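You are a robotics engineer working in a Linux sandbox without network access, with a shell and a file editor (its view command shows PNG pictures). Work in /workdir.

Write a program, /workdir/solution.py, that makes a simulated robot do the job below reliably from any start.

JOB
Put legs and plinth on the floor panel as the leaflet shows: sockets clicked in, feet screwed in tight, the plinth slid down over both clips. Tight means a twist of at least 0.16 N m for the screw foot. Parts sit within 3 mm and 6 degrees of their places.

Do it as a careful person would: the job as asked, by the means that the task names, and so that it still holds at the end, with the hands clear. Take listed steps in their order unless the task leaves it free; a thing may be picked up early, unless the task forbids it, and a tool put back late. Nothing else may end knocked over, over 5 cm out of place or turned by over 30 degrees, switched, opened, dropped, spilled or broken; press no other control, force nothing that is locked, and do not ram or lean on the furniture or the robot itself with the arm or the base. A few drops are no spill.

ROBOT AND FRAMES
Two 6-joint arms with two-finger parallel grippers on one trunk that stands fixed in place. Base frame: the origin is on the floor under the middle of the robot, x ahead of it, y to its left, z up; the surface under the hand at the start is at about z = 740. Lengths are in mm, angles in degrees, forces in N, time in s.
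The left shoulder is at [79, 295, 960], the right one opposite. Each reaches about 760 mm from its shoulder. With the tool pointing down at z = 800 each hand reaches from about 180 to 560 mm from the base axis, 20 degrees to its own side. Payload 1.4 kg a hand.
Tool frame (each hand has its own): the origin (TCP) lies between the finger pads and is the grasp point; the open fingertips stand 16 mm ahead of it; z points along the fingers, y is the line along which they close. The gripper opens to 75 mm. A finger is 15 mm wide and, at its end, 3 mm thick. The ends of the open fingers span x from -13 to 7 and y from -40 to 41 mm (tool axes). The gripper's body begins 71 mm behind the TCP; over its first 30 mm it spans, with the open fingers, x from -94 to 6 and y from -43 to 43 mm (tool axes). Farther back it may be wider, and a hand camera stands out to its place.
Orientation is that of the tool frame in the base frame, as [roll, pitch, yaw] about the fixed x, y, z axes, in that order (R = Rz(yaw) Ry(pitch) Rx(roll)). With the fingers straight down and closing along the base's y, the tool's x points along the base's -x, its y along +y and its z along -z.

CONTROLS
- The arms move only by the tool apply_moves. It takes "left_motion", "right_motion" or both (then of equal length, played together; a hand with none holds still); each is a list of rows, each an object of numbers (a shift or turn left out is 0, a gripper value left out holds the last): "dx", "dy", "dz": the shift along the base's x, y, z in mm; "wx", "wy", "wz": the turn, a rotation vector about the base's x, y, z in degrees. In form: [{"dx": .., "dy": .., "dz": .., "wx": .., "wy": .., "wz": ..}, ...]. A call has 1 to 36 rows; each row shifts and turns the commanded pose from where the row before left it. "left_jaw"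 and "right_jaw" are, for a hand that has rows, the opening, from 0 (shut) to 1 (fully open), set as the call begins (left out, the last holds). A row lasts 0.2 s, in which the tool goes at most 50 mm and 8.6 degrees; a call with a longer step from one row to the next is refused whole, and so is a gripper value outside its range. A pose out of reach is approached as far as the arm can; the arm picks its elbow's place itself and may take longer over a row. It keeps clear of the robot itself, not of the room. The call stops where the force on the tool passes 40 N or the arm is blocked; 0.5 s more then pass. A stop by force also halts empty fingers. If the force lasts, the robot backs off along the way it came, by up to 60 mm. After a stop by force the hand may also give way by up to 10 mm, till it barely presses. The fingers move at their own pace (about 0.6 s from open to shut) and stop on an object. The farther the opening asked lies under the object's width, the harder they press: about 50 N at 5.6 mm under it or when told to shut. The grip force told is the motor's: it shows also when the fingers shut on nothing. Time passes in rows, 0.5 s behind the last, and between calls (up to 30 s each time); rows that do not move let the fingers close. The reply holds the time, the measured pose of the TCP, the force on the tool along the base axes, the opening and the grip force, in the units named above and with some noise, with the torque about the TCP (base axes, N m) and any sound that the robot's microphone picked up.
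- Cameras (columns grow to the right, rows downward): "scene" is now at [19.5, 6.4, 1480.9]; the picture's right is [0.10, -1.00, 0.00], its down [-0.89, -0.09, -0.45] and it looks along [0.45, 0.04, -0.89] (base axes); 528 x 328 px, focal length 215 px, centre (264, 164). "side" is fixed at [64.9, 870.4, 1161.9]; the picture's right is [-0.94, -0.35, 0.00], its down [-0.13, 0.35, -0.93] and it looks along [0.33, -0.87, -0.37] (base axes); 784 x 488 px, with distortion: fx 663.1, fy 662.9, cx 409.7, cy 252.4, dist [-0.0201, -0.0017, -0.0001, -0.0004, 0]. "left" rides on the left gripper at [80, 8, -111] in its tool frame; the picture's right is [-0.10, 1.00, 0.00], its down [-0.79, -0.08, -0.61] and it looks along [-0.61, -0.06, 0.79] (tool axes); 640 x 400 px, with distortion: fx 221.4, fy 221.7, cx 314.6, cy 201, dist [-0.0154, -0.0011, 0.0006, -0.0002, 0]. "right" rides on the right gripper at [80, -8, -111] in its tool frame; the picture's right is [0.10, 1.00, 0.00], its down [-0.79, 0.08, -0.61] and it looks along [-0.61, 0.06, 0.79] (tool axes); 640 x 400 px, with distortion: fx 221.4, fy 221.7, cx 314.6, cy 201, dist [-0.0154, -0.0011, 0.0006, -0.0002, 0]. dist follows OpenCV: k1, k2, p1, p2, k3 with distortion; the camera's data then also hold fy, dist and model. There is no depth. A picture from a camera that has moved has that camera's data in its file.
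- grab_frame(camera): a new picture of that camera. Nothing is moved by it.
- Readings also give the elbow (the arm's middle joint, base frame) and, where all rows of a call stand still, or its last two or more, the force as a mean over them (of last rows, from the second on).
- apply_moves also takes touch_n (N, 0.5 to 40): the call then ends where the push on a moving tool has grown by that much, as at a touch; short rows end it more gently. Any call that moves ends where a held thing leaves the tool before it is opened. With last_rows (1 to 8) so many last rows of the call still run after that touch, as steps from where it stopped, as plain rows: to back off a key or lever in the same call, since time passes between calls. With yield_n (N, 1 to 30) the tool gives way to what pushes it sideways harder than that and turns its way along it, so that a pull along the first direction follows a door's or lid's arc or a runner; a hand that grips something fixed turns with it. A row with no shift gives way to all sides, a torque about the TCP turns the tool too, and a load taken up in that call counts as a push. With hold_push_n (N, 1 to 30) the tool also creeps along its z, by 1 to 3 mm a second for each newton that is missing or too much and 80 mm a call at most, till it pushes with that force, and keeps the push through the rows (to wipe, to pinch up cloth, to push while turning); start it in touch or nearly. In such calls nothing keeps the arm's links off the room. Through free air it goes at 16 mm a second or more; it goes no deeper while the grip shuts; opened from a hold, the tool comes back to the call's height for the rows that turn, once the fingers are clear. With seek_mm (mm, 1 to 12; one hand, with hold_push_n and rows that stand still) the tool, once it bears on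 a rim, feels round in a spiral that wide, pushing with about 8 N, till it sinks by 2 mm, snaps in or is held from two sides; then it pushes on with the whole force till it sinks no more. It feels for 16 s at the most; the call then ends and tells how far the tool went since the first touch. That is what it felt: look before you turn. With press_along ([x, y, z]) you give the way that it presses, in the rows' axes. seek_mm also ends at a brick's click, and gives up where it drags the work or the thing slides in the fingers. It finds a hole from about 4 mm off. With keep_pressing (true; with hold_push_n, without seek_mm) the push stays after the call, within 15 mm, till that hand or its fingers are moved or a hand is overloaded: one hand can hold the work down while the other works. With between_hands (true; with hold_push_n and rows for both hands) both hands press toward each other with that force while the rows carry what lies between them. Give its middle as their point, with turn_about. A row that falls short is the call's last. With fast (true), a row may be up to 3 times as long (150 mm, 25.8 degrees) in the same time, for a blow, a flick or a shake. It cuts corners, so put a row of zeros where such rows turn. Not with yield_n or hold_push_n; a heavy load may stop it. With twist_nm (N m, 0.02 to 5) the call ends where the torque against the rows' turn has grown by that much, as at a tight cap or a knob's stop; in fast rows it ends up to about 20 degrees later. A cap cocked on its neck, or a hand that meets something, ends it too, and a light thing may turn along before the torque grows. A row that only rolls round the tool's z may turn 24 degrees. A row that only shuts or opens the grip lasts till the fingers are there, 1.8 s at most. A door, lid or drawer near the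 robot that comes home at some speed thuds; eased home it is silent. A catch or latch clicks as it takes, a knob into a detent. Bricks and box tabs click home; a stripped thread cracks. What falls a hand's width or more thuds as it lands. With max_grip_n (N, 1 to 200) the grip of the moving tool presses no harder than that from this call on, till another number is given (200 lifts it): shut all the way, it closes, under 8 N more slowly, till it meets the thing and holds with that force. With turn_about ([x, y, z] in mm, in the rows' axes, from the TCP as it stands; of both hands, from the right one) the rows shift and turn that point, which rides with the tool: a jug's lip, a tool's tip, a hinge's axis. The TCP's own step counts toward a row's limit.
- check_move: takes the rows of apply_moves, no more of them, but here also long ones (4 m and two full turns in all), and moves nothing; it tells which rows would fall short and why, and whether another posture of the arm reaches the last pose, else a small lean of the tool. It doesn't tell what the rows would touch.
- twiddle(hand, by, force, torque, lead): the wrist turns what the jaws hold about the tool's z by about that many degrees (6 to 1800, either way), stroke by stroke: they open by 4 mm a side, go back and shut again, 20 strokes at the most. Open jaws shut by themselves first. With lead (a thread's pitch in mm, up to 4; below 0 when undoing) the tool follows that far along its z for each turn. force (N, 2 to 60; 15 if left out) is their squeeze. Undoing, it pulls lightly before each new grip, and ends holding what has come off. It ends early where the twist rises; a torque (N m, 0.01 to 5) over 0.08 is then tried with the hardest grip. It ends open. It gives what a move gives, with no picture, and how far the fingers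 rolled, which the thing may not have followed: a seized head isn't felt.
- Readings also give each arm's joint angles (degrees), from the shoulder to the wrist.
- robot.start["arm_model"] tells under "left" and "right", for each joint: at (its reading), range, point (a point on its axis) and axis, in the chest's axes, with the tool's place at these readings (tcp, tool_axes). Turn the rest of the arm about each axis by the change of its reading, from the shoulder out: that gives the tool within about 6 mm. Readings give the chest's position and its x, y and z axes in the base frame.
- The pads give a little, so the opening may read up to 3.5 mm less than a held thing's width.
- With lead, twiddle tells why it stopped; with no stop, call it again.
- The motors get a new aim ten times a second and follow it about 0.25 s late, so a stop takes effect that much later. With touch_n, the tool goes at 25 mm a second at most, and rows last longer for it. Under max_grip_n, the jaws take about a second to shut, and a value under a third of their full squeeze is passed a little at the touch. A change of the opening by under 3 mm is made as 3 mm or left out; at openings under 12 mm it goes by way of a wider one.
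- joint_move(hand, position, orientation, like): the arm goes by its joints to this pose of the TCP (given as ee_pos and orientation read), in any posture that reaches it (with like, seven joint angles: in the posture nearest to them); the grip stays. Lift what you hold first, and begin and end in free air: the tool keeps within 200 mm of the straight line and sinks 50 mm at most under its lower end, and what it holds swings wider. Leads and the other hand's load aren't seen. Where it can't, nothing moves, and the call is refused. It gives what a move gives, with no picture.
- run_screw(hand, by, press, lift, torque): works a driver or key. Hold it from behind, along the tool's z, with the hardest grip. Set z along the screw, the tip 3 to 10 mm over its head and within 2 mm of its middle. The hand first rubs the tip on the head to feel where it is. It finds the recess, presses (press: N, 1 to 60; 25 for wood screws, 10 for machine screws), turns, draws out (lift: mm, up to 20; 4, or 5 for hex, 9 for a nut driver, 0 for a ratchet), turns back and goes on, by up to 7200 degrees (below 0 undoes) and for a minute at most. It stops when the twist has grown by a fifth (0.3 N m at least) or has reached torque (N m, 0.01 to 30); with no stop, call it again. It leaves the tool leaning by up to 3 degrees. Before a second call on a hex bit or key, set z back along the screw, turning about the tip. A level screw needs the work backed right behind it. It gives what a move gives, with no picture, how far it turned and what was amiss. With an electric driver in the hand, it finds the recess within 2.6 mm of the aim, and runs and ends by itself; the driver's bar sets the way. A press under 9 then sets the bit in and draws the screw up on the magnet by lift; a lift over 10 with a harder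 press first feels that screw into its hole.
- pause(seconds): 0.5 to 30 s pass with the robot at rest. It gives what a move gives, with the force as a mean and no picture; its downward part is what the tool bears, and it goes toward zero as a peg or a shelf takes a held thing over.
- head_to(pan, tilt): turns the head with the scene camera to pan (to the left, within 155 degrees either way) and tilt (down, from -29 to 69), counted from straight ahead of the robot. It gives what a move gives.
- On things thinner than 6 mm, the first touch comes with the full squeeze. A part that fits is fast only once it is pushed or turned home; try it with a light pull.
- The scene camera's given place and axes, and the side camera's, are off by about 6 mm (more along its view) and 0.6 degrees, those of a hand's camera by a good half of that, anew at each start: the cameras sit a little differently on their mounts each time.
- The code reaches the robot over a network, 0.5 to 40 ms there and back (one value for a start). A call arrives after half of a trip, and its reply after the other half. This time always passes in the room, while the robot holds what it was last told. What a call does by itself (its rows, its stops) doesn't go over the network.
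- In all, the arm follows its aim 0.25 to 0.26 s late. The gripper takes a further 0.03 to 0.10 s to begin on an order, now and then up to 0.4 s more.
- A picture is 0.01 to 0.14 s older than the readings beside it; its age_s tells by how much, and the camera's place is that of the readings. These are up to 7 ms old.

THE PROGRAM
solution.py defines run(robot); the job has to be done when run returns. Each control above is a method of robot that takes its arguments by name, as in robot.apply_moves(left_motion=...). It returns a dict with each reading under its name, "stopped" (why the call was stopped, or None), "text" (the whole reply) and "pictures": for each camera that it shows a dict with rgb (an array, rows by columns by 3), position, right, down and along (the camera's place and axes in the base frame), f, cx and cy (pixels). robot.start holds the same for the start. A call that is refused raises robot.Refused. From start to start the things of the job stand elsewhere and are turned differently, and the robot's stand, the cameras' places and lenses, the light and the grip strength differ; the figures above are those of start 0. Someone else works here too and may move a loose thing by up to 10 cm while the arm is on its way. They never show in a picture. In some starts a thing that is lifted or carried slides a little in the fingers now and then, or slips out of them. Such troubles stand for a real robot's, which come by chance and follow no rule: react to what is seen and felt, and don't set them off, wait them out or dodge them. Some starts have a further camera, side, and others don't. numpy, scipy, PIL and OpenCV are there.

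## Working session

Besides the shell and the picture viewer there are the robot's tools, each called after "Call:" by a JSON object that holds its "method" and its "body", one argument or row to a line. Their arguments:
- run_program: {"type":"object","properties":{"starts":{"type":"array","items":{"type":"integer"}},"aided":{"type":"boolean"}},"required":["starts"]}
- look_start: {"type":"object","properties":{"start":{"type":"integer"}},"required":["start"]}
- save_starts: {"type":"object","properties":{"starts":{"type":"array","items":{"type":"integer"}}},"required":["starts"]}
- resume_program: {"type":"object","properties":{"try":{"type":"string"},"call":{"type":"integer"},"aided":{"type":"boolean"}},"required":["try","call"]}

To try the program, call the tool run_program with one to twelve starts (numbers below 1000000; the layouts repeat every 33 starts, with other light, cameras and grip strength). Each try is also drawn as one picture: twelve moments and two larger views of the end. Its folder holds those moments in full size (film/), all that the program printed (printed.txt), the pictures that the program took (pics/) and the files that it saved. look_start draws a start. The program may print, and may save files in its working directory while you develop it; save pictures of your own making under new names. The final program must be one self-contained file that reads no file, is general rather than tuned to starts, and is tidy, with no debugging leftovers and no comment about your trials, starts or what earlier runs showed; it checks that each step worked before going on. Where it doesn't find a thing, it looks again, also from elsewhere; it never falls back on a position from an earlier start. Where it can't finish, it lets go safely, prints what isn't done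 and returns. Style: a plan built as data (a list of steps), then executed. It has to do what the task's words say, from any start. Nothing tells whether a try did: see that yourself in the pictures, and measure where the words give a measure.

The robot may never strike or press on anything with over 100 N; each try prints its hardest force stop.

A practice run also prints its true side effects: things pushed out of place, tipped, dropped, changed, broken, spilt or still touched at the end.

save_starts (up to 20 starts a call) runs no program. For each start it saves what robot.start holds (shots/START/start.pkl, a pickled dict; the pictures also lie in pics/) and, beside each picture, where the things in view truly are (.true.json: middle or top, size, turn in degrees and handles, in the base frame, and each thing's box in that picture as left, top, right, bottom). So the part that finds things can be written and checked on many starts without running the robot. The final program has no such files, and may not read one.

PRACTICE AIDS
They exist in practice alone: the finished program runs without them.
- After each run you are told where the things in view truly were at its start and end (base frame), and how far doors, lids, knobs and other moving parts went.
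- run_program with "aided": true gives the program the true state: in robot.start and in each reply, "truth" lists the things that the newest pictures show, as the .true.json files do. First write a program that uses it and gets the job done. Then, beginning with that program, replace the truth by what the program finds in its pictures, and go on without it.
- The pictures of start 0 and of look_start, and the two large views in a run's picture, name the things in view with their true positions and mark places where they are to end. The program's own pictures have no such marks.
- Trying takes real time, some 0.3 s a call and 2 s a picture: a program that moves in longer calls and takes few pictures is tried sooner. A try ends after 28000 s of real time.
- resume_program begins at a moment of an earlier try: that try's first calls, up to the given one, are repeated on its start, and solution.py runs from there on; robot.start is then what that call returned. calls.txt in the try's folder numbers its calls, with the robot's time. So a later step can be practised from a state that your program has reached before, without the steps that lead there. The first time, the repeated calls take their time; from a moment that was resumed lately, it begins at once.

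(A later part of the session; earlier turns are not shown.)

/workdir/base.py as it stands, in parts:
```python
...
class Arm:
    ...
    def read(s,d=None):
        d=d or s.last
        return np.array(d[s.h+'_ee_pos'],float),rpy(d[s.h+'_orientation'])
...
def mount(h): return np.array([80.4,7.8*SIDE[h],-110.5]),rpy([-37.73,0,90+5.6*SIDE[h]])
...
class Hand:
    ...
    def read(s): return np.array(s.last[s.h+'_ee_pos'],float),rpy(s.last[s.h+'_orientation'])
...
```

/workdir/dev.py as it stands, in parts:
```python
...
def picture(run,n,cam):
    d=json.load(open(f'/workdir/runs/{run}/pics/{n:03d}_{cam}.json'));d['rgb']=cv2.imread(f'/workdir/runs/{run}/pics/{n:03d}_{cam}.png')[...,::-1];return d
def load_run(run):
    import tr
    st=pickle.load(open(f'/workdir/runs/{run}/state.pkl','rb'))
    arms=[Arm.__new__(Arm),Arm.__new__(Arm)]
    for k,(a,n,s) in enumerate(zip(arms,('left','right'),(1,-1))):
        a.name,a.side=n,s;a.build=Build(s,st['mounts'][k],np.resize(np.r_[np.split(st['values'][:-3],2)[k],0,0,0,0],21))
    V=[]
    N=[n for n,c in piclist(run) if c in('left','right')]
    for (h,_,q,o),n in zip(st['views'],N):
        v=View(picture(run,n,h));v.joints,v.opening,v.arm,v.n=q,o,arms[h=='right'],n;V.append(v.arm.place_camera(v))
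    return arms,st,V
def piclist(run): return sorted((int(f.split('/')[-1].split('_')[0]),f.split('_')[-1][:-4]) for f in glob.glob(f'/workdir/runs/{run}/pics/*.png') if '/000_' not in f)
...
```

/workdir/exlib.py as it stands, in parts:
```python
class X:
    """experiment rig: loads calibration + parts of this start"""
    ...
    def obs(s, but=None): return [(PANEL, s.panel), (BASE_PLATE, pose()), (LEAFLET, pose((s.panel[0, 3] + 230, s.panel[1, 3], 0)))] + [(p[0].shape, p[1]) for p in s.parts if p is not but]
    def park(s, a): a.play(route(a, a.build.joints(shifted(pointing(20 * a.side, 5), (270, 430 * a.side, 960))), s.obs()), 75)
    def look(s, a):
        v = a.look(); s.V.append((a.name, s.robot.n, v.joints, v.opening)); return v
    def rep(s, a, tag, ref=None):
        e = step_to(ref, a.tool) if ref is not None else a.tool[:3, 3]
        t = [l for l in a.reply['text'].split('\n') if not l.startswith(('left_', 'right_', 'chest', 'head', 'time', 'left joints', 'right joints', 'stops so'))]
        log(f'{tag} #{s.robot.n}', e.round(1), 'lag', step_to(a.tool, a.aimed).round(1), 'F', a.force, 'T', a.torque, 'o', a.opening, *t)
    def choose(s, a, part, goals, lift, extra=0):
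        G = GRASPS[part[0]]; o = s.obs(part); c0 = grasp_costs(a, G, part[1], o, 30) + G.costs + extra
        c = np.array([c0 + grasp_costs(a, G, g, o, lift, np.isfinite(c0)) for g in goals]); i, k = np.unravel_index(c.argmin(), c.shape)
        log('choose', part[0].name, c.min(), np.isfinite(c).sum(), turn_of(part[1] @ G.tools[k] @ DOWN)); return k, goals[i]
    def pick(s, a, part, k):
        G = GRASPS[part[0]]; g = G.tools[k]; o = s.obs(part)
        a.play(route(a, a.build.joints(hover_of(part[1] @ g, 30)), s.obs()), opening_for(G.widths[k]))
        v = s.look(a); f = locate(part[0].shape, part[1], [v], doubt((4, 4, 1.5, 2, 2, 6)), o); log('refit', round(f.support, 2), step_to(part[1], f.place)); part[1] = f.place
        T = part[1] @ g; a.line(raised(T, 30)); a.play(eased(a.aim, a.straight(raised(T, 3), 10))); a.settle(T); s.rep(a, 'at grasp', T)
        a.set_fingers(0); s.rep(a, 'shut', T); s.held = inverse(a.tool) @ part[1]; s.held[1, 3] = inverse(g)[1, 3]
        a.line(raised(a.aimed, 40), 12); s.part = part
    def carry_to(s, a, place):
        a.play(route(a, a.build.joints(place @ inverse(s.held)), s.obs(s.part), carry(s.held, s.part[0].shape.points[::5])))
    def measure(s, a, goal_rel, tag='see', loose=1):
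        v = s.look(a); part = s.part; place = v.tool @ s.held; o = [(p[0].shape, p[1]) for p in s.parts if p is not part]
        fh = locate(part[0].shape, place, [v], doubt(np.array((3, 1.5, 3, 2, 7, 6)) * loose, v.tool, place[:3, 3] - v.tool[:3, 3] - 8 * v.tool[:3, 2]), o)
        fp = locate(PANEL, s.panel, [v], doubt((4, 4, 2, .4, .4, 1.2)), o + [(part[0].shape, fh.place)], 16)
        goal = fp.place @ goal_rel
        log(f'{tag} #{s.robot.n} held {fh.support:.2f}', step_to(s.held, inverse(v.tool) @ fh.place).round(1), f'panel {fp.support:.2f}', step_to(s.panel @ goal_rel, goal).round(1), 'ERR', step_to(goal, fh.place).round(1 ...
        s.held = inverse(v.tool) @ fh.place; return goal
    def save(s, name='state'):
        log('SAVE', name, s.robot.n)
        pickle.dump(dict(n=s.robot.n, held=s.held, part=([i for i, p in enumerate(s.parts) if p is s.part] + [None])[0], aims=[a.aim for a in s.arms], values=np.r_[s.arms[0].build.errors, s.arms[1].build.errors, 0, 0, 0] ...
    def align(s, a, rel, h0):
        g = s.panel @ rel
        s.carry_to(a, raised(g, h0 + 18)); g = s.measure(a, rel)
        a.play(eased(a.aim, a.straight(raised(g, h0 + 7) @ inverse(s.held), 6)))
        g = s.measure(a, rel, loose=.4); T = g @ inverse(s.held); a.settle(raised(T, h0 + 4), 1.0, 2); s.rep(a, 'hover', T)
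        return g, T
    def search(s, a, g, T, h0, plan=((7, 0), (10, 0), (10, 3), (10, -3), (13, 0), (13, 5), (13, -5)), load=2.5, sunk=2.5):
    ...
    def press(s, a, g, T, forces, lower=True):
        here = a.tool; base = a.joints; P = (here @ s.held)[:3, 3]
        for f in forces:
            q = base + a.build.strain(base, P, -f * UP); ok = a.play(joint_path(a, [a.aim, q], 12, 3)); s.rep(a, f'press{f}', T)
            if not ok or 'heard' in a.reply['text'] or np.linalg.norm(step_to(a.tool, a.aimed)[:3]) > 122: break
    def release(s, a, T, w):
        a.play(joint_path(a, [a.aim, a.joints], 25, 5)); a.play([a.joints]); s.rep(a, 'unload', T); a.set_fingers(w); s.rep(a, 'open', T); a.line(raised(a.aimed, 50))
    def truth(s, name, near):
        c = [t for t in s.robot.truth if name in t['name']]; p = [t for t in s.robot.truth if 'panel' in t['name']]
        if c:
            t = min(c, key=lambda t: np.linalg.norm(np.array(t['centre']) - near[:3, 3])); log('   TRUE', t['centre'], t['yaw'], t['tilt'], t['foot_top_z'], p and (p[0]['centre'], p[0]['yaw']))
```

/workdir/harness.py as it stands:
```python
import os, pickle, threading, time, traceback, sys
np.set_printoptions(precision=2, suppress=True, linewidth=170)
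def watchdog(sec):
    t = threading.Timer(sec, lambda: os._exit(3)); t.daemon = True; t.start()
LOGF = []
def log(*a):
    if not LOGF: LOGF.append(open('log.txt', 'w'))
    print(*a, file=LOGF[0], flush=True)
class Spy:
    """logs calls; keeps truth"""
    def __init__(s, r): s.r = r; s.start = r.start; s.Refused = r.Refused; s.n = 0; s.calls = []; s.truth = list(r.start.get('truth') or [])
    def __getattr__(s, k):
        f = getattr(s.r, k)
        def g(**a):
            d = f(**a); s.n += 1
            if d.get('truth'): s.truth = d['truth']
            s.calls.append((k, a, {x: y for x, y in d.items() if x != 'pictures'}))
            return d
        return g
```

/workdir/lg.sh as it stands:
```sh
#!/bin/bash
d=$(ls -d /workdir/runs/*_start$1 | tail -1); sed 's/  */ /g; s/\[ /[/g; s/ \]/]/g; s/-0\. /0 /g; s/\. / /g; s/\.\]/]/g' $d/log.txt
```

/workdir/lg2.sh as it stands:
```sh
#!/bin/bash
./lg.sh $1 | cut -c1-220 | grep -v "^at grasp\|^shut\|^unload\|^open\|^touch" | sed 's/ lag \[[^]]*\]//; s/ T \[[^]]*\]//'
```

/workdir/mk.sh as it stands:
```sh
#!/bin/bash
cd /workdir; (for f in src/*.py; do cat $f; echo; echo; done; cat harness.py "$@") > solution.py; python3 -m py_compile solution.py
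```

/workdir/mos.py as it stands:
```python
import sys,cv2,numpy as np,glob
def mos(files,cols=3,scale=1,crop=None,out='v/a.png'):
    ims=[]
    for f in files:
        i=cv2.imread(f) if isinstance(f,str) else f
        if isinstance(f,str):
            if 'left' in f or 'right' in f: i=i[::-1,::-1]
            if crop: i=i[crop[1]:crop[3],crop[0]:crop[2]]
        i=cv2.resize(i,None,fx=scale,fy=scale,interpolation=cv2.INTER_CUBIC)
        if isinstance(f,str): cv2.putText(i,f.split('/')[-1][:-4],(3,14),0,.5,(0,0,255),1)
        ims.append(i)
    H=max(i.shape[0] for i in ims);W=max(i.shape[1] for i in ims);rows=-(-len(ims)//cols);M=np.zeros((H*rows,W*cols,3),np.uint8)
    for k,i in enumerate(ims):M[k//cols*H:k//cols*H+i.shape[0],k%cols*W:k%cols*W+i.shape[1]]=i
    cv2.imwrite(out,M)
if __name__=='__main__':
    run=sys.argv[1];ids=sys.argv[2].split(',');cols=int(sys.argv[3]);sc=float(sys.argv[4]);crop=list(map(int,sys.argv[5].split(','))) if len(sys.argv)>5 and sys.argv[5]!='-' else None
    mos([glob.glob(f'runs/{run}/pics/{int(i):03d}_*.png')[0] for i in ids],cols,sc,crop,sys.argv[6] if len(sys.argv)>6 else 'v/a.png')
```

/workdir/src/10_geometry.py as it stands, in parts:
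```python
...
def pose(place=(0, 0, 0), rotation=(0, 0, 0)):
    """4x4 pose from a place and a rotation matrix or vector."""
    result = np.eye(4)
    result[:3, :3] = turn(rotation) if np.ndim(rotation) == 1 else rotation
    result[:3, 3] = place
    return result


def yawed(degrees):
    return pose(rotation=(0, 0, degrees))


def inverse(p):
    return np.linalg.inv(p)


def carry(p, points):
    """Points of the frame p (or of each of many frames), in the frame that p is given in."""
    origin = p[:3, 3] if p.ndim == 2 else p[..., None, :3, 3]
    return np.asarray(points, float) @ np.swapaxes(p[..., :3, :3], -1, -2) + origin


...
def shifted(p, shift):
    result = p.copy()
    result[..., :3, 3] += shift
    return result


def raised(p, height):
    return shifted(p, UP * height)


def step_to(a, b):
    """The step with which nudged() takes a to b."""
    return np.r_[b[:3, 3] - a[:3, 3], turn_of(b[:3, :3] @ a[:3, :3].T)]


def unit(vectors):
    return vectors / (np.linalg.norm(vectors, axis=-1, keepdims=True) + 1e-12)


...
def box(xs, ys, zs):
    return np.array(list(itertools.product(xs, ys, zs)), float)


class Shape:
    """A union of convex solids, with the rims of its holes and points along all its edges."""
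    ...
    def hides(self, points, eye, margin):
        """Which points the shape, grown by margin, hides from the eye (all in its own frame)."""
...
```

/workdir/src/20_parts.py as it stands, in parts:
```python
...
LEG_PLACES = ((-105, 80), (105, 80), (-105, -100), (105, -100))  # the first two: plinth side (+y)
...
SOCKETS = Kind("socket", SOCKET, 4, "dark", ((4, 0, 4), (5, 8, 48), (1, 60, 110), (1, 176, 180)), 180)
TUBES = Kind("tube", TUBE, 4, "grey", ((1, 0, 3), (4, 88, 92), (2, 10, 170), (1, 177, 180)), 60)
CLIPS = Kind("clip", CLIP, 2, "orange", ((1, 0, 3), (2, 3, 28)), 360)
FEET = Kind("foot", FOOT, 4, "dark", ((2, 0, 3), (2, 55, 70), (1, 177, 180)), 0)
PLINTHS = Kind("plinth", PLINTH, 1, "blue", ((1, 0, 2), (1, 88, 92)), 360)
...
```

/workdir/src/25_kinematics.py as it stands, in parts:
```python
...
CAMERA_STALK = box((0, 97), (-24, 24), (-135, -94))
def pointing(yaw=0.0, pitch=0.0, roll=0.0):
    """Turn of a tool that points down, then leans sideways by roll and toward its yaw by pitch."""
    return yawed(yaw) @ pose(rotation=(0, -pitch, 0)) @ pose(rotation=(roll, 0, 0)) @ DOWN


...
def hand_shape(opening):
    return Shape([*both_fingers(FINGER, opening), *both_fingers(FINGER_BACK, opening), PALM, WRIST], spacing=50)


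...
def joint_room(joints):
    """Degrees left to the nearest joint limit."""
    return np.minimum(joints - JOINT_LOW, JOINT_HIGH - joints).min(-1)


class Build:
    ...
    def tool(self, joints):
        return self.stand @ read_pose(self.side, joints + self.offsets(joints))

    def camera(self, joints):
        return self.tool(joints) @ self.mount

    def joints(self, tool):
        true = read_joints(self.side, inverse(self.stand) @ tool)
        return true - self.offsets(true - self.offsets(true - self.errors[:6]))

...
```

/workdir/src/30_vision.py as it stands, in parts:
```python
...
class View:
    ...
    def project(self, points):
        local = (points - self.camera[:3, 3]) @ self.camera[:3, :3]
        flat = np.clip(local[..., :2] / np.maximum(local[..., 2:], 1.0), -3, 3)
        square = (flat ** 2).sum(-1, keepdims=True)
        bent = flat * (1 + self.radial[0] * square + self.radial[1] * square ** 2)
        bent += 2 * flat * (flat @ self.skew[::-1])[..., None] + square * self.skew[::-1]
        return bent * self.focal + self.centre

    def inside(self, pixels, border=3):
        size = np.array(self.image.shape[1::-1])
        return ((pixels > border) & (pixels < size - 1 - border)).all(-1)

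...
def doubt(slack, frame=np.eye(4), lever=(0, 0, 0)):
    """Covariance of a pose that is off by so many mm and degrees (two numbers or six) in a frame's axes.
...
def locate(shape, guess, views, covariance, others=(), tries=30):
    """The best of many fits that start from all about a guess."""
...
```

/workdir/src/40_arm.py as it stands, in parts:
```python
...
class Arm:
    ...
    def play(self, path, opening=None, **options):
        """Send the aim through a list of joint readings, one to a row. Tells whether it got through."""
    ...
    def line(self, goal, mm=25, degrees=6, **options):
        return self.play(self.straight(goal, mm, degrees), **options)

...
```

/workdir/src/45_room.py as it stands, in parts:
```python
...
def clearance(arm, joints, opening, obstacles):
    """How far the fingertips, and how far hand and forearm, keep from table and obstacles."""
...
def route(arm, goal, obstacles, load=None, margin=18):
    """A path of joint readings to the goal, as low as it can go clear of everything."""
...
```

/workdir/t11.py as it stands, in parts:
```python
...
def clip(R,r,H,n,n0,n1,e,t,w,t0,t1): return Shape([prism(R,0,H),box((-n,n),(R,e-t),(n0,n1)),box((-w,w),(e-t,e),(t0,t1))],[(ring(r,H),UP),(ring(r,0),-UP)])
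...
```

```bash
cd /workdir; python3 - <<'EOF'
s=open('exlib.py').read()
s=s.replace("f = locate(part[0].shape, part[1], [v], doubt((4, 4, 1.5, 2, 2, 6)), o)","f = locate(part[0].shape, part[1], [v], doubt((4, 4, 1.5, 2, 2, 20 if part[0] is TUBES else 6)), o); log('  d', step_to(part[1], f.place))\n        if part[0] in (TUBES, FEET): f.place, s.spin = f.place @ yawed(-step_to(part[1], f.place)[5]), step_to(part[1], f.place)[5]\n        else: s.spin = 0\n        pass")
s=s.replace("s.held[1, 3] = inverse(g)[1, 3]","s.held[1, 3] = inverse(g)[1, 3] + 2 * a.side * 0; s.held = s.held @ yawed(s.spin)")
s=s.replace("s.held = inverse(v.tool) @ fh.place; return goal","s.held = inverse(v.tool) @ fh.place\n        if fp.support > .6 and np.linalg.norm(a.force) < 6: s.seen_panel = fp.place\n        return goal")
open('exlib.py','w').write(s)
EOF
cat > e6.py <<'EOF'
def run(robot):
    watchdog(2500); robot = Spy(robot); x = X(robot, '014_start32/s2.pkl'); a = x.arms[0]
    d = pose((-1, 3, 0)); x.panel = d @ x.panel
    for p in x.parts[:]:
        if p[0] is SOCKETS: p[1] = d @ p[1]
    try:
        tubes = [p for p in x.parts if p[0] is TUBES]
        for leg, part in zip((1, 0, 3, 2), sorted(tubes, key=lambda p: -p[1][0, 3])):
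            rels = [pose((*LEG_PLACES[leg], 5), (0, 0, y)) for y in range(0, 360, 60)]
            k, g = x.choose(a, part, [raised(x.panel @ r, 0) for r in rels], 30); rel = inverse(x.panel) @ g
            x.pick(a, part, k); rel = rel @ yawed(60 * round(x.spin / 60)); g, T = x.align(a, rel, 21)
            ok = x.search(a, g, T, 21, ((6, 0), (6, 8), (6, -8), (6, 16), (6, -16), (6, 24), (6, -24)), sunk=5); x.measure(a, rel, loose=.4)
            if ok: x.press(a, g, T, (5, 8, 14, 20, 25))
            x.measure(a, rel, loose=.4)
            x.release(a, T, 55); part[1] = x.panel @ rel; x.look(a); x.truth('tube', part[1]); x.save(f't{leg}')
    except Exception: log(traceback.format_exc())
    x.save()
EOF
./mk.sh exlib.py e6.py
```

```text
(no output)
```

Call:
{"method": "resume_program", "body": {
  "try": "014_start32",
  "call": 111,
  "aided": true
}}

```text
start 32: the program ran to its end; ended at 338 s after 109 calls; force stops 0; side effects: none; picture: runs/015_start32/film.png
truly, at the start (base frame, mm): floor panel middle [360.0, 50.0, 749.0], turned -90.0 degrees; leg tube middle [215.0, 382.0, 794.0], turned 129.0 degrees; plinth clip middle [575.0, -206.0, 747.0], turned 137.0 degrees; leg tube middle [370.0, 242.0, 794.0], turned -81.0 degrees; plinth clip middle [457.0, -293.0, 756.0], turned 8.0 degrees; leg tube middle [376.0, 305.0, 794.0], turned 161.0 degrees; leg tube middle [553.0, 320.0, 785.0], turned -108.0 degrees; short plinth middle [353.0, -375.0, 799.0], turned 2.0 degrees; leg socket middle [340.0, 509.0, 758.0], turned -88.0 degrees; leg socket middle [503.0, 474.0, 763.0], turned -126.0 degrees; leg socket middle [356.0, 394.0, 767.0], turned -159.0 degrees; leg socket middle [447.0, 364.0, 768.0], turned -13.0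 degrees; screw foot middle [256.0, -197.0, 771.0], turned -88.0 degrees; screw foot middle [258.0, -284.0, 771.0], turned -88.0 degrees; screw foot middle [343.0, -195.0, 771.0], turned -88.0 degrees; screw foot middle [345.0, -282.0, 771.0], turned -88.0 degrees
truly, at the end (base frame, mm): floor panel middle [359.0, 53.0, 749.0], turned -90.0 degrees; leg tube middle [260.0, 159.0, 809.0], turned 89.0 degrees; plinth clip middle [575.0, -206.0, 747.0], turned 137.0 degrees; leg tube middle [258.0, -51.0, 809.0], turned -151.0 degrees; plinth clip middle [457.0, -293.0, 756.0], turned 8.0 degrees; leg tube middle [439.0, 158.0, 809.0], turned 89.0 degrees; leg tube middle [438.0, -52.0, 809.0], turned -150.0 degrees; short plinth middle [353.0, -375.0, 799.0], turned 2.0 degrees; leg socket middle [260.0, 159.0, 766.0], turned -90.0 degrees; leg socket middle [258.0, -51.0, 766.0], turned 90.0 degrees; leg socket middle [438.0, -53.0, 766.0], turned 90.0 degrees; leg socket middle [440.0, 157.0, 766.0], turned -90.0 degrees; screw foot middle [256.0, -197.0, 771.0], turned -88.0 degrees; screw foot middle [258.0, -284.0, 771.0], turned -88.0 degrees; screw foot middle [343.0, -195.0, 771.0], turned -88.0 degrees; screw foot middle [345.0, -282.0, 771.0], turned -88.0 degrees
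```

```bash
cd /workdir; ls runs | tail -2; ./lg2.sh 32
```

```text
014_start32
015_start32
choose tube 3.0597308935727305 449 [0.15 -21.06 0.6]
 d [0.61 1.4 -1.5 -0.08 0.33 2.16]
refit 0.64 [0.61 1.4 -1.5 -0.05 0.33 0]
see #120 held 0.66 [-1.1 1.4 -0.5 0.4 0.4 0.1] panel 0.89 [-0.4 -0.8 0 0.1 0 -0.5] ERR [1.6 0.6 41.4 -0.2 0.6 0.3]
see #122 held 0.64 [0 -0.1 -0.1 0.1 0 0.1] panel 0.88 [-0.8 -1.7 0 0.1 0 -0.6] ERR [-0.7 2.5 26.5 0.2 0.6 0.2]
hover #124 [-0.1 -0.1 24.1 0.3 0 -0.2] F [2.1 -1.1 -0.7] o 31.9
load #126 [0.4 -0.1 18.7 0.3 -0.1 -0.2] F [0.6 0.4 0.8] o 31.9
star6,0 #127 [1.2 -0.9 13.8 0.4 -0.2 -0] F [0.2 0.3 -1.6] o 31.9
see #128 held 0.68 [-0.1 0.2 0.1 -0.1 -0.1 0.2] panel 0.88 [-0.7 -1.2 -0.2 0.1 0.1 -0.6] ERR [0.4 -0.3 14.1 0.4 -0.5 -0.1]
press5 #129 [0.8 -1.6 3.3 0.8 0.2 -0] F [0.4 0.4 -0.1] o 31.9
press8 #130 [1.2 -0.9 0.4 0.9 0.4 0.2] F [2.8 -2.6 4.3] o 31.9
press14 #131 [-0.5 -0.9 -0.9 1 0.6 0.2] F [1.7 -0.7 9.1] o 31.9
press20 #132 [-1.7 -0.2 -2.6 1.1 1 0.2] F [1.3 -1.1 15.4] o 31.9
press25 #133 [-1.9 0.9 -4.1 1.3 1.3 0.3] F [1.6 -0.2 20.2] o 31.9
see #134 held 0.68 [0 0 -0.2 0 -0.3 -0.1] panel 0.76 [-6.3 2.4 -3.8 0.7 0.5 -0.7] ERR [1.2 -1 -0.1 0.5 0.2 0.3]
 TRUE [438.0, -53.0, 809.0] -150.0 0 [764.0, 854.0] ([359.0, 53.0, 749.0], -90.0)
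SAVE t1 139
choose tube 2.9874921873818963 1010 [2.1 -4.27 57.97]
 d [-0.12 2.24 -0.45 0.7 -0.73 -5.45]
refit 0.57 [-0.12 2.24 -0.45 0.67 -0.72 -0]
see #148 held 0.66 [-0.1 0.8 -0.6 0.9 -0.3 2.8] panel 0.90 [0.2 -1.1 0.3 0 0 -0.6] ERR [1.1 2.9 40.7 -0.5 0.1 -1.8]
see #150 held 0.63 [0.1 0 -0.1 0 -0.1 0.3] panel 0.90 [-0.1 -1.2 0 0 0 -0.6] ERR [0.5 1.1 29.8 0.1 0 -0.3]
hover #151 [0.3 0.3 24.8 -0.1 0 0.1] F [0.3 0.5 0.4] o 31.6
load #153 [1.1 -0.5 14.4 -0.1 -0.1 0.1] F [0.3 -0.6 0] o 31.6
see #154 held 0.63 [0.1 0.1 -0.1 0 0 0.1] panel 0.90 [-0.1 -1.1 0.2 0 0 -0.6] ERR [0.8 -0.3 14.2 0 -0.2 0]
press5 #155 [1.3 -0.4 4.5 0 0.3 0.1] F [0.1 0.1 -0.1] o 31.6
press8 #156 [1.5 0 0.6 0.2 0.5 0.1] F [-0.3 1.2 2.2] o 31.6
press14 #157 [1.2 -1 0.2 0.1 0.4 0] F [2.4 -1.3 8.1] o 31.5
press20 #158 [1.7 0 -0.8 0.2 0.5 0.1] F [0.8 -0.4 13.2] o 31.5
press25 #159 [0.8 -0.7 -1.7 0.3 0.7 0.1] F [0 0.4 17.1] o 31.5
see #160 held 0.63 [0.1 0.2 -0.2 -0.1 -0.2 0.2] panel 0.90 [-1 -1.1 -2.1 0.1 0.2 -0.6] ERR [0.6 -0.2 0.6 0.2 0.3 -0.2]
 TRUE [439.0, 158.0, 809.0] 89.0 0 [764.0, 854.0] ([359.0, 53.0, 749.0], -90.0)
SAVE t0 165
choose tube 2.8101197183930635 835 [1.5 -5.38 23.73]
 d [0.63 0.7 0.35 -0.35 -0.2 -3.22]
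refit 0.57 [0.63 0.7 0.35 -0.37 -0.22 -0]
see #174 held 0.66 [0.3 1.1 -0.5 0.9 0.1 -0.7] panel 0.87 [-0.3 0.2 -0.2 0.2 0 -0.6] ERR [0.8 1.3 40 -0.9 0.7 1.6]
see #176 held 0.64 [0 0 0 0 0 0.1] panel 0.85 [-0.7 -0.4 -0.2 0.2 -0.1 -0.6] ERR [-0.1 0.6 29.4 -0.1 0.1 0.3]
hover #178 [1.1 0.5 23.6 -0.1 0.2 -0.1] F [0.3 -0.1 -0.3] o 31.6
load #180 [0.9 -0.7 14.3 0.1 0.1 -0.1] F [0.3 1 0.8] o 31.6
see #181 held 0.62 [0 0 -0.1 0 0 -0.1] panel 0.85 [-1 -0.2 -0.2 0.2 -0.1 -0.6] ERR [0.2 -0.2 14.3 0 -0.1 0]
press5 #182 [0.9 -1 4.4 0.4 0.2 -0.1] F [0.1 0.4 -0.7] o 31.6
press8 #183 [2 -0.1 1 0.5 0.5 -0] F [-0.6 2.1 0.9] o 31.6
press14 #184 [1.2 -1.1 0.4 0.2 0.2 -0.2] F [2.5 -2.4 8.2] o 31.6
press20 #185 [1.4 -1.2 -0.6 0.4 0.2 -0.2] F [0.3 -1.2 12.2] o 31.6
press25 #186 [2.2 -0.3 -1.3 0.4 0.2 -0.1] F [-0.6 -0.1 18.2] o 31.6
see #187 held 0.60 [0.4 0.1 -0.2 0 0.1 -0.1] panel 0.84 [-0.4 1.1 -2.2 0.2 0 -0.5] ERR [0 -0.3 0.8 0.4 0.1 0]
 TRUE [258.0, -51.0, 809.0] -151.0 0 [764.0, 854.0] ([359.0, 53.0, 749.0], -90.0)
SAVE t3 192
choose tube 2.591723605309001 726 [0.44 -0.31 20.68]
 d [0.61 -0.16 -0.07 -0.45 -0.17 8.48]
refit 0.6 [0.61 -0.16 -0.07 -0.41 -0.13 0]
see #201 held 0.61 [0.1 1.7 -0.5 0.5 -0.2 2.4] panel 0.79 [1.2 -0.3 -0.7 -0.2 -0.2 -0.6] ERR [0.2 2 41.7 -0.5 0.2 -1.6]
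see #203 held 0.61 [0.1 0 -0.1 0 0 0.4] panel 0.69 [1.5 -0.1 -0.1 -0.1 -0.2 -0.6] ERR [1.4 -0.2 28.9 -0.3 -0.1 -0.4]
hover #204 [0.3 0.1 25.5 0 -0.1 0.1] F [0.2 0.4 0.2] o 31.8
load #206 [0.5 -0.4 18.5 0.1 -0.1 0.1] F [-0.6 -0.1 2.8] o 31.8
star6,0 #207 [0.3 -0.5 18.4 0.1 -0.1 0.2] F [-0.3 0.4 3.2] o 31.8
star6,8 #208 [0 -0.9 14.1 0.2 0.1 8.2] F [-0.1 -0.1 -0.7] o 31.8
see #209 held 0.64 [0 0.1 -0.1 -0.1 -0.1 0.1] panel 0.62 [2.9 0.3 0 -0.1 0 -0.6] ERR [-2 -0.2 14 0.2 -0.3 8.1]
press5 #210 [1.2 0 9.7 0.2 0.1 8.2] F [-0.3 0.8 0.5] o 31.8
press8 #211 [1.3 0.3 5.9 0.3 0.1 8.3] F [-1.9 0.1 -0.3] o 31.8
press14 #212 [1.6 -0.4 0.5 0.2 -0.1 8.2] F [-0.5 -0.7 3.6] o 31.8
press20 #213 [1.9 0 0.1 0.2 -0.1 8.3] F [-0.9 0.2 7.4] o 31.8
press25 #214 [2 -0.3 -0.3 0.3 -0.2 8.2] F [-0.7 0.9 12.2] o 31.8
see #215 held 0.65 [0.7 0.1 0 -0.1 0.5 0.1] panel 0.63 [4.2 0.5 -0.5 0.1 -0.1 -0.5] ERR [-2.1 0.2 0.5 0.4 0 7.9]
 TRUE [260.0, 159.0, 809.0] 89.0 0 [764.0, 854.0] ([359.0, 53.0, 749.0], -90.0)
SAVE t2 220
SAVE state 220
```

```bash
cd /workdir; cat > e7.py <<'EOF'
def run(robot):
    watchdog(2500); robot = Spy(robot); x = X(robot, '015_start32/t2.pkl'); a = x.arms[1]
    for p in x.parts:
        if p[0] is TUBES: p[1] = raised(p[1], 1)
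    try:
        x.park(x.arms[0])
        clips = [p for p in x.parts if p[0] is CLIPS]
        for leg, part in zip((1, 0), sorted(clips, key=lambda p: -p[1][0, 3])):
            rel = pose((*LEG_PLACES[leg], 26))
            k, g = x.choose(a, part, [x.panel @ rel], 95)
            x.pick(a, part, k); g, T = x.align(a, rel, 70)
            ok = x.search(a, g, T, 70, ((6, 0), (9, 0), (12, 0)), sunk=4); x.measure(a, rel, loose=.4)
            if ok:
                for h in (50, 35, 20, 8, 0): a.line(raised(T, h), 5); x.rep(a, f'down{h}', T)
                x.press(a, g, T, (3, 6, 10, 15))
            x.measure(a, rel, loose=.4)
            x.release(a, T, 64); a.line(raised(a.aimed, 50)); part[1] = x.panel @ rel; x.look(a); x.truth('clip', part[1]); x.save(f'c{leg}')
    except Exception: log(traceback.format_exc())
    x.save()
EOF
./mk.sh exlib.py e7.py; head -3 runs/015_start32/calls.txt; tail -2 runs/015_start32/calls.txt
```

```text
1 4.6 s apply_moves
2 8.5 s apply_moves
3 8.6 s grab_frame
219 337.5 s apply_moves
220 337.5 s grab_frame
```

Call:
{"method": "resume_program", "body": {
  "try": "015_start32",
  "call": 220,
  "aided": true
}}

```text
start 32: the program ran to its end; ended at 461 s after 71 calls; force stops 0; side effects: none; picture: runs/016_start32/film.png
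truly, at the start (base frame, mm): floor panel middle [360.0, 50.0, 749.0], turned -90.0 degrees; leg tube middle [215.0, 382.0, 794.0], turned 129.0 degrees; plinth clip middle [575.0, -206.0, 747.0], turned 137.0 degrees; leg tube middle [370.0, 242.0, 794.0], turned -81.0 degrees; plinth clip middle [457.0, -293.0, 756.0], turned 8.0 degrees; leg tube middle [376.0, 305.0, 794.0], turned 161.0 degrees; leg tube middle [553.0, 320.0, 785.0], turned -108.0 degrees; short plinth middle [353.0, -375.0, 799.0], turned 2.0 degrees; leg socket middle [340.0, 509.0, 758.0], turned -88.0 degrees; leg socket middle [503.0, 474.0, 763.0], turned -126.0 degrees; leg socket middle [356.0, 394.0, 767.0], turned -159.0 degrees; leg socket middle [447.0, 364.0, 768.0], turned -13.0 degrees; screw foot middle [256.0, -197.0, 771.0], turned -88.0 degrees; screw foot middle [258.0, -284.0, 771.0], turned -88.0 degrees; screw foot middle [343.0, -195.0, 771.0], turned -88.0 degrees; screw foot middle [345.0, -282.0, 771.0], turned -88.0 degrees
truly, at the end (base frame, mm): floor panel middle [359.0, 53.0, 749.0], turned -90.0 degrees; leg tube middle [260.0, 159.0, 809.0], turned 89.0 degrees; plinth clip middle [446.0, -53.0, 791.0], turned 89.0 degrees; leg tube middle [258.0, -51.0, 809.0], turned -151.0 degrees; plinth clip middle [448.0, 158.0, 791.0], turned 92.0 degrees; leg tube middle [440.0, 158.0, 809.0], turned 89.0 degrees; leg tube middle [438.0, -53.0, 809.0], turned -151.0 degrees; short plinth middle [353.0, -375.0, 799.0], turned 2.0 degrees; leg socket middle [260.0, 159.0, 766.0], turned -90.0 degrees; leg socket middle [258.0, -51.0, 766.0], turned 90.0 degrees; leg socket middle [438.0, -52.0, 766.0], turned 90.0 degrees; leg socket middle [440.0, 158.0, 766.0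], turned -90.0 degrees; screw foot middle [256.0, -197.0, 771.0], turned -88.0 degrees; screw foot middle [258.0, -284.0, 771.0], turned -88.0 degrees; screw foot middle [343.0, -195.0, 771.0], turned -88.0 degrees; screw foot middle [345.0, -282.0, 771.0], turned -88.0 degrees
```

```bash
cd /workdir; ./lg2.sh 32
```

```text
choose clip 6.439713278173579 35 [8.68 -32.9 26.55]
 d [2.86 0.6 -2.81 0.18 -1.03 -0.78]
refit 0.71 [2.86 0.6 -2.81 0.18 -1.03 -0.78]
see #230 held 0.72 [-3 -0.2 0.8 0 -0.1 -0.6] panel 0.83 [-1.5 -0.9 -0.2 0 0 -0.5] ERR [3.5 0.1 90.6 0.2 0.2 1.2]
see #232 held 0.71 [0.1 0 -0.1 0 0 -0.2] panel 0.82 [-1.6 -0.3 -0.3 0 0 -0.4] ERR [-0.2 -0.8 78.9 0.1 0.2 0.5]
hover #234 [-0.8 0.2 72.7 -0.3 0.1 0] F [0.1 -1.3 -0.2] o 40.4
load #236 [-0.4 0.9 66.9 -0.4 0 0] F [0.7 -0.9 1.5] o 40.4
star6,0 #237 [0.1 0.7 66.6 -0.6 -0.2 -0.3] F [0 0 0.9] o 40.4
star9,0 #238 [0.4 0.2 66.3 -0.5 -0.4 -0.3] F [0 -0.2 0.7] o 40.4
star12,0 #239 [0.3 0.2 65.8 -0.8 -0.1 -0.2] F [-0.8 -1.9 1.8] o 40.4
see #240 held 0.72 [-0.3 0 0.3 0.2 -1.2 0.3] panel 0.82 [-2 -0.7 -0.4 0 0 -0.4] ERR [1 0.8 65.7 -1.2 -1.3 -0.4]
down50 #241 [1.8 -0.8 58.2 -0.4 -1.1 -0.2] F [-1.4 -1.3 2.1] o 40.3
down35 #242 [0.6 -0.1 38.7 -0.4 -0.5 -0.1] F [-1.7 -2.1 0.1] o 40.3
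down20 #243 [2.9 -0.2 36.7 -0.4 -1.1 -0.1] F [-1.7 -0.5 5.4] o 40.3
down8 #244 [2.9 -0.5 35.6 -1.1 -1.7 0.1] F [-3.9 -0.2 11.2] o 40.3
down0 #245 [3 0.1 34.9 -1.3 -1.9 0.4] F [-6.8 -0.8 15.1] o 40.3
press3 #246 [1.2 -0.6 36.7 -1.7 -1.9 0.6] F [1.5 1.5 2.6] o 40.3
press6 #247 [0.7 -1.1 35.1 -1.7 -1.5 0.6] F [-0.4 0.2 5] o 40.3
press10 #248 [-0.5 -0.1 34.4 -1.7 -1.1 0.9] F [-1 -0.3 10.5] o 40.3
press15 #249 [-1.2 -0.5 33.6 -2.1 -0.7 1] F [-0.1 1.6 14.6] o 40.2
see #250 held 0.62 [-0.4 0 0.4 0 -2.9 -0.2] panel 0.74 [-4.9 -1.5 -2.2 0.1 0.2 -0.1] ERR [3.2 -0.2 35.3 -3.7 -4.7 0.5]
 TRUE [446.0, -53.0, 791.0] 89.0 0 [784.0, 798.0] ([359.0, 53.0, 749.0], -90.0)
SAVE c1 256
choose clip 8.250369343942129 4 [-8.12 -27.87 -30.24]
 d [2.04 -2.16 -0.83 -0.74 -1.01 -0.52]
refit 0.76 [2.04 -2.16 -0.83 -0.74 -1.01 -0.52]
see #265 held 0.66 [-1.5 -0.1 0.6 -0.2 -0.4 0.2] panel 0.88 [1.1 -0.9 -0.1 0 0.1 -0.5] ERR [-0.1 0.8 91.1 0.6 -0.2 0.1]
see #267 held 0.70 [-0.1 0 0.1 0 0.2 -0] panel 0.89 [1.2 -0.7 -0.1 0 0.1 -0.5] ERR [-1.3 -0.7 75.4 -0.1 0.3 0.2]
hover #269 [0 0.3 70.2 -0.4 0.1 0] F [2.9 2.1 0.3] o 40.3
load #271 [-0.2 -0.3 69.1 -0.5 0.1 -0] F [0.8 0.7 1.5] o 40.3
star6,0 #272 [-1.5 -0.7 68.9 -0.6 0.3 -0] F [-0.7 -1.9 0.9] o 40.3
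star9,0 #273 [-1.4 0.4 68.5 -0.4 0.1 -0.1] F [-2.8 -2.8 0.7] o 40.3
star12,0 #274 [-2.1 -1.9 60.5 -1.4 0.6 -0.2] F [-0.7 -1.5 -0.3] o 40.2
see #275 held 0.80 [-0.4 0 0 -0.4 -3.4 -1.1] panel 0.88 [0.8 -1.3 -0.5 -0.1 0.1 -0.5] ERR [-2.3 -2.5 60.2 1.1 -1.7 1.1]
down50 #276 [0.7 0.4 49.3 -0.3 -0.1 0.2] F [-3 -2.5 0.1] o 40.2
down35 #277 [-0.1 2.8 38.8 -0.1 -0.2 0.2] F [-2.8 -3.7 -0.7] o 40.2
down20 #278 [0.8 2.2 24.7 0 -0.2 0.2] F [0.9 0.4 0.7] o 40.2
down8 #279 [1.1 2.6 21 0.2 -0.4 0.1] F [-1.8 -1.9 3.4] o 40.1
down0 #280 [1.4 1.6 5.7 0 -0.2 0.1] F [-0.3 -0.9 1.1] o 40.1
press3 #281 [-0.3 1.9 0 -0.5 0.1 0.2] F [1.6 2.1 1.4] o 40.1
press6 #282 [-0.4 2 -0.7 -0.7 0.2 0.3] F [3 4.5 5.5] o 40.1
press10 #283 [-1.1 1.1 -2.7 -1.1 0.7 0.4] F [-1.6 -2.6 8.3] o 40.1
press15 #284 [-2 -0.3 -4.8 -1 1.1 0.3] F [-2.3 -2 11.8] o 40.1
see #285 held 0.80 [0.5 0 -0.3 0 3.2 0] panel 0.82 [-5 3.4 -2.2 -0.4 0.7 0.4] ERR [2.9 -6.1 -3 -0.7 0.4 0.5]
 TRUE [448.0, 158.0, 791.0] 92.0 0 [784.0, 798.0] ([359.0, 53.0, 749.0], -90.0)
SAVE c0 291
SAVE state 291
```

```bash
cd /workdir; cat > e8.py <<'EOF'
def run(robot):
    watchdog(2500); robot = Spy(robot); x = X(robot, '016_start32/c0.pkl'); a = x.arms[1]
    try:
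        pl = [p for p in x.parts if p[0] is PLINTHS][0]; log(pl[1])
        r = np.random.default_rng(0); C = []
        for k in range(6000):
            tgt = carry(pl[1], [(r.choice([-105, 105]), -5, 30)])[0]
            T = pointing(r.uniform(-180, 180), r.uniform(-40, 60), r.uniform(-40, 40)); cam = T @ a.build.mount
            dirn = cam[:3, :3] @ unit(np.array([r.uniform(-.9, .9), r.uniform(-.1, .7), 1])); d = r.uniform(70, 170)
            T[:3, 3] = tgt - d * dirn - cam[:3, 3]; q = a.build.joints(T)
            e = carry(inverse(pl[1]), [tgt - d * dirn])[0]
            if joint_room(q) > 5 and e[1] < -8 and not hand_shape(75).hides(carry(inverse(T), tgt + box((-15, 15), (0,), (-25, 25))), a.build.mount[:3, 3], 3).any(): C.append((d, q, dirn))
        ok = np.minimum(*clearance(a, np.array([c[1] for c in C]), 75, x.obs())) > 14; C = sorted([c for c, o in zip(C, ok) if o], key=lambda c: c[0])[:60]; log(len(C))
        S = [C[0]]
        while len(S) < 7: S.append(max(C, key=lambda c: min(np.linalg.norm(c[2] - s[2]) for s in S)))
        for d, q, dirn in S:
            a.play(route(a, q, x.obs()), 75); x.look(a); log(d, dirn)
    except Exception: log(traceback.format_exc())
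    x.save()
EOF
./mk.sh exlib.py e8.py
```

```text
(no output)
```

Call:
{"method": "resume_program", "body": {
  "try": "016_start32",
  "call": 291,
  "aided": true
}}

```text
start 32: the program ran to its end; ended at 461 s after 0 calls; force stops 0; side effects: none; picture: runs/017_start32/film.png
truly, at the start (base frame, mm): floor panel middle [360.0, 50.0, 749.0], turned -90.0 degrees; leg tube middle [215.0, 382.0, 794.0], turned 129.0 degrees; plinth clip middle [575.0, -206.0, 747.0], turned 137.0 degrees; leg tube middle [370.0, 242.0, 794.0], turned -81.0 degrees; plinth clip middle [457.0, -293.0, 756.0], turned 8.0 degrees; leg tube middle [376.0, 305.0, 794.0], turned 161.0 degrees; leg tube middle [553.0, 320.0, 785.0], turned -108.0 degrees; short plinth middle [353.0, -375.0, 799.0], turned 2.0 degrees; leg socket middle [340.0, 509.0, 758.0], turned -88.0 degrees; leg socket middle [503.0, 474.0, 763.0], turned -126.0 degrees; leg socket middle [356.0, 394.0, 767.0], turned -159.0 degrees; leg socket middle [447.0, 364.0, 768.0], turned -13.0 degrees; screw foot middle [256.0, -197.0, 771.0], turned -88.0 degrees; screw foot middle [258.0, -284.0, 771.0], turned -88.0 degrees; screw foot middle [343.0, -195.0, 771.0], turned -88.0 degrees; screw foot middle [345.0, -282.0, 771.0], turned -88.0 degrees
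truly, at the end (base frame, mm): floor panel middle [359.0, 53.0, 749.0], turned -90.0 degrees; leg tube middle [260.0, 159.0, 809.0], turned 89.0 degrees; plinth clip middle [446.0, -53.0, 791.0], turned 89.0 degrees; leg tube middle [258.0, -51.0, 809.0], turned -151.0 degrees; plinth clip middle [448.0, 158.0, 791.0], turned 92.0 degrees; leg tube middle [440.0, 158.0, 809.0], turned 89.0 degrees; leg tube middle [438.0, -53.0, 809.0], turned -151.0 degrees; short plinth middle [353.0, -375.0, 799.0], turned 2.0 degrees; leg socket middle [260.0, 159.0, 766.0], turned -90.0 degrees; leg socket middle [258.0, -51.0, 766.0], turned 90.0 degrees; leg socket middle [438.0, -52.0, 766.0], turned 90.0 degrees; leg socket middle [440.0, 158.0, 766.0], turned -90.0 degrees; screw foot middle [256.0, -197.0, 771.0], turned -88.0 degrees; screw foot middle [258.0, -284.0, 771.0], turned -88.0 degrees; screw foot middle [343.0, -195.0, 771.0], turned -88.0 degrees; screw foot middle [345.0, -282.0, 771.0], turned -88.0 degrees
```

```bash
cd /workdir; ./lg2.sh 32; cat > t18.py <<'EOF'
from dims import *
arms,st,V=load_run('017_start32');P=[p for k,p in st['parts'] if k=='plinth'][0];print(len(V),piclist('017_start32'))
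ims=[]
for v in V:
    c=min((carry(P,[(s,-5,30)])[0] for s in(-105,105)),key=lambda c:np.linalg.norm(c-v.camera[:3,3])+1e3*(not v.inside(v.project(c))));u=v.project(c).astype(int)
    im=np.pad(picture('017_start32',v.n,'right')['rgb'],((80,80),(80,80),(0,0)))[u[1]+15:u[1]+145,u[0]+15:u[0]+145,::-1]
    ims.append(np.ascontiguousarray((255*np.clip(im/130,0,1)**.7).astype(np.uint8)[::-1,::-1]))
mos(ims,4,3)
EOF
python3 t18.py
```

```text
[[-1 0.03 0 360.65]
 [-0.03 -1 0 -370.35]
 [0 0 1 749.51]
 [0 0 0 1]]
0
Traceback (most recent call last):
 File "solution.py", line 1150, in run
 S = [C[0]]
 ~^^^
IndexError: list index out of range

SAVE state 291
0 [(335, 'right')]Traceback (most recent call last):
  File "/workdir/t18.py", line 8, in <module>
    mos(ims,4,3)
    ~~~^^^^^^^^^
  File "/workdir/mos.py", line 12, in mos
    H=max(i.shape[0] for i in ims);W=max(i.shape[1] for i in ims);rows=-(-len(ims)//cols);M=np.zeros((H*rows,W*cols,3),np.uint8)
ValueError: max() iterable argument is empty
```

```bash
cd /workdir; cat > e8.py <<'EOF'
def run(robot):
    watchdog(2500); robot = Spy(robot); x = X(robot, '016_start32/c0.pkl'); a = x.arms[1]; b = x.arms[0]
    try:
        part = [p for p in x.parts if p[0] is PLINTHS][0]; rel = pose((0, 80 + 37, 0))
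        k, g = x.choose(a, part, [x.panel @ rel], 50); x.pick(a, part, k); a.line(raised(a.aimed, 60)); x.rep(a, 'lifted')
        x.carry_to(a, raised(g, 150)); x.rep(a, 'carried'); x.look(a); x.save('p0')
        P = a.tool @ x.held; part[1] = P; log(P); r = np.random.default_rng(0); C = []
        for k in range(20000):
            tgt = carry(P, [(-105, -5, 30)])[0]
            T = pointing(r.uniform(-180, 180), r.uniform(-40, 80), r.uniform(-50, 50)); cam = T @ b.build.mount
            dirn = cam[:3, :3] @ unit(np.array([r.uniform(-1.1, 1.1), r.uniform(-.1, .75), 1])); d = r.uniform(60, 170)
            T[:3, 3] = tgt - d * dirn - cam[:3, 3]; q = b.build.joints(T)
            e = carry(inverse(P), [tgt - d * dirn])[0]
            if joint_room(q) > 5 and e[1] < -8 and not hand_shape(75).hides(carry(inverse(T), tgt + box((-15, 15), (0,), (-25, 25))), b.build.mount[:3, 3], 3).any(): C.append((d, q, dirn))
        O = x.obs() + [(hand_shape(14), a.tool), (Shape([CAMERA_STALK]), a.tool)]
        ok = np.minimum(*clearance(b, np.array([c[1] for c in C]), 75, O)) > 18; C = sorted([c for c, o in zip(C, ok) if o], key=lambda c: c[0])[:60]; log(len(C))
        S = [C[0]]
        while len(S) < 8: S.append(max(C, key=lambda c: min(np.linalg.norm(c[2] - s[2]) for s in S)))
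        for d, q, dirn in S:
            home = b.build.joints(shifted(b.build.tool(q), (-25, 60, 10)))
            if joint_room(home) > 0: b.play(route(b, home, O), 75)
            b.play(route(b, q, O), 75); x.look(b); log(d, dirn)
            if joint_room(home) > 0: b.play(route(b, home, O), 75)
    except Exception: log(traceback.format_exc())
    x.save()
EOF
./mk.sh exlib.py e8.py
```

```text
(no output)
```

Call:
{"method": "resume_program", "body": {
  "try": "016_start32",
  "call": 291,
  "aided": true
}}

```text
start 32: the program ran to its end; ended at 567 s after 43 calls; force stops 0; side effects: plinth board is still touched; picture: runs/018_start32/film.png
truly, at the start (base frame, mm): floor panel middle [360.0, 50.0, 749.0], turned -90.0 degrees; leg tube middle [215.0, 382.0, 794.0], turned 129.0 degrees; plinth clip middle [575.0, -206.0, 747.0], turned 137.0 degrees; leg tube middle [370.0, 242.0, 794.0], turned -81.0 degrees; plinth clip middle [457.0, -293.0, 756.0], turned 8.0 degrees; leg tube middle [376.0, 305.0, 794.0], turned 161.0 degrees; leg tube middle [553.0, 320.0, 785.0], turned -108.0 degrees; short plinth middle [353.0, -375.0, 799.0], turned 2.0 degrees; leg socket middle [340.0, 509.0, 758.0], turned -88.0 degrees; leg socket middle [503.0, 474.0, 763.0], turned -126.0 degrees; leg socket middle [356.0, 394.0, 767.0], turned -159.0 degrees; leg socket middle [447.0, 364.0, 768.0], turned -13.0 degrees; screw foot middle [256.0, -197.0, 771.0], turned -88.0 degrees; screw foot middle [258.0, -284.0, 771.0], turned -88.0 degrees; screw foot middle [343.0, -195.0, 771.0], turned -88.0 degrees; screw foot middle [345.0, -282.0, 771.0], turned -88.0 degrees
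truly, at the end (base frame, mm): floor panel middle [359.0, 53.0, 749.0], turned -90.0 degrees; leg tube middle [260.0, 159.0, 809.0], turned 89.0 degrees; plinth clip middle [446.0, -53.0, 791.0], turned 89.0 degrees; leg tube middle [258.0, -51.0, 809.0], turned -151.0 degrees; plinth clip middle [448.0, 158.0, 791.0], turned 92.0 degrees; leg tube middle [440.0, 158.0, 809.0], turned 89.0 degrees; leg tube middle [438.0, -53.0, 809.0], turned -151.0 degrees; short plinth middle [457.0, 34.0, 921.0], turned 90.0 degrees; leg socket middle [260.0, 159.0, 766.0], turned -90.0 degrees; leg socket middle [258.0, -51.0, 766.0], turned 90.0 degrees; leg socket middle [438.0, -52.0, 766.0], turned 90.0 degrees; leg socket middle [440.0, 158.0, 766.0], turned -90.0 degrees; screw foot middle [255.0, -196.0, 771.0], turned -88.0 degrees; screw foot middle [258.0, -283.0, 771.0], turned -88.0 degrees; screw foot middle [342.0, -194.0, 771.0], turned -88.0 degrees; screw foot middle [345.0, -281.0, 771.0], turned -88.0 degrees
```

```bash
cd /workdir; ./lg.sh 32; python3 - <<'EOF'
s=open('dev.py').read()
s=s.replace("""    N=[n for n,c in piclist(run) if c in('left','right')]
""","""    N=[n for n,c in piclist(run) if c in('left','right')]
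    if len(N)>len(st['views']): N=N[-len(st['views']):] if st['views'] else []
""")
open('dev.py','w').write(s)
EOF
cat > t18.py <<'EOF'
from dims import *
arms,st,V=load_run('018_start32');P=[p for k,p in st['parts'] if k=='plinth'][0];print(len(V),piclist('018_start32'))
ims=[]
for v in V[2:]:
    c=carry(P,[(-105,-5,30)])[0];u=v.project(c).astype(int)
    im=np.pad(picture('018_start32',v.n,'left')['rgb'],((100,100),(100,100),(0,0)))[u[1]+20:u[1]+180,u[0]+20:u[0]+180,::-1]
    ims.append(np.ascontiguousarray((255*np.clip(im/110,0,1)**.7).astype(np.uint8)[::-1,::-1]))
mos(ims,4,2.5)
EOF
python3 t18.py
```

```text
choose plinth 4.866923671088397 24 [0.58 -35.03 1.74]
 d [0.6 -0.68 -1.41 0.19 -0.2 -0.37]
refit 0.92 [0.6 -0.68 -1.41 0.19 -0.2 -0.37]
at grasp #296 [-0.2 -0.4 -0.4 -0.4 -0.1 -0.3] lag [-1.5 -1.3 -0.2 0.3 0.1 0.1] F [0.3 -1.2 0.3] T [0.01 0.02 0.04] o 38.1
shut #297 [0 0.4 -0.5 -0.2 -0.1 -0.1] lag [-1.7 -2.1 -0.1 0.1 0.1 -0.1] F [0.8 -0.4 0] T [0 0.01 0.08] o 15.8
lifted #299 [348.8 -377.2 915.9] lag [10.7 -3.8 11.6 -0.5 -3.3 0.2] F [0.9 1 -3.9] T [-0.02 -0.09 0.01] o 15.8
carried #300 [468.6 34.6 942.2] lag [2.5 2.8 14.8 1.9 -1.6 0.3] F [-0.9 0.1 -4.6] T [0.01 -0.01 -0.03] o 15.8
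SAVE p0 301
[[0 1 0.09 453.87]
 [-1 -0.01 0.08 26.88]
 [0.08 -0.09 0.99 863.48]
 [0 0 0 1]]
27
113.09498901929871 [0.76 -0.34 -0.55]
158.03392344323697 [0.95 0.27 0.13]
158.95210027376493 [0.83 -0.52 0.22]
146.83044750044175 [0.23 -0.26 -0.94]
126.91333539271295 [0.46 -0.77 -0.45]
167.10616507015203 [0.93 0.07 -0.37]
161.19860815862162 [0.63 0.05 -0.78]
160.4253872278327 [0.92 -0.37 -0.16]
SAVE state 334
10 [(336, 'right'), (338, 'right'), (346, 'right'), (350, 'left'), (354, 'left'), (359, 'left'), (364, 'left'), (368, 'left'), (373, 'left'), (377, 'left'), (381, 'left')]
```

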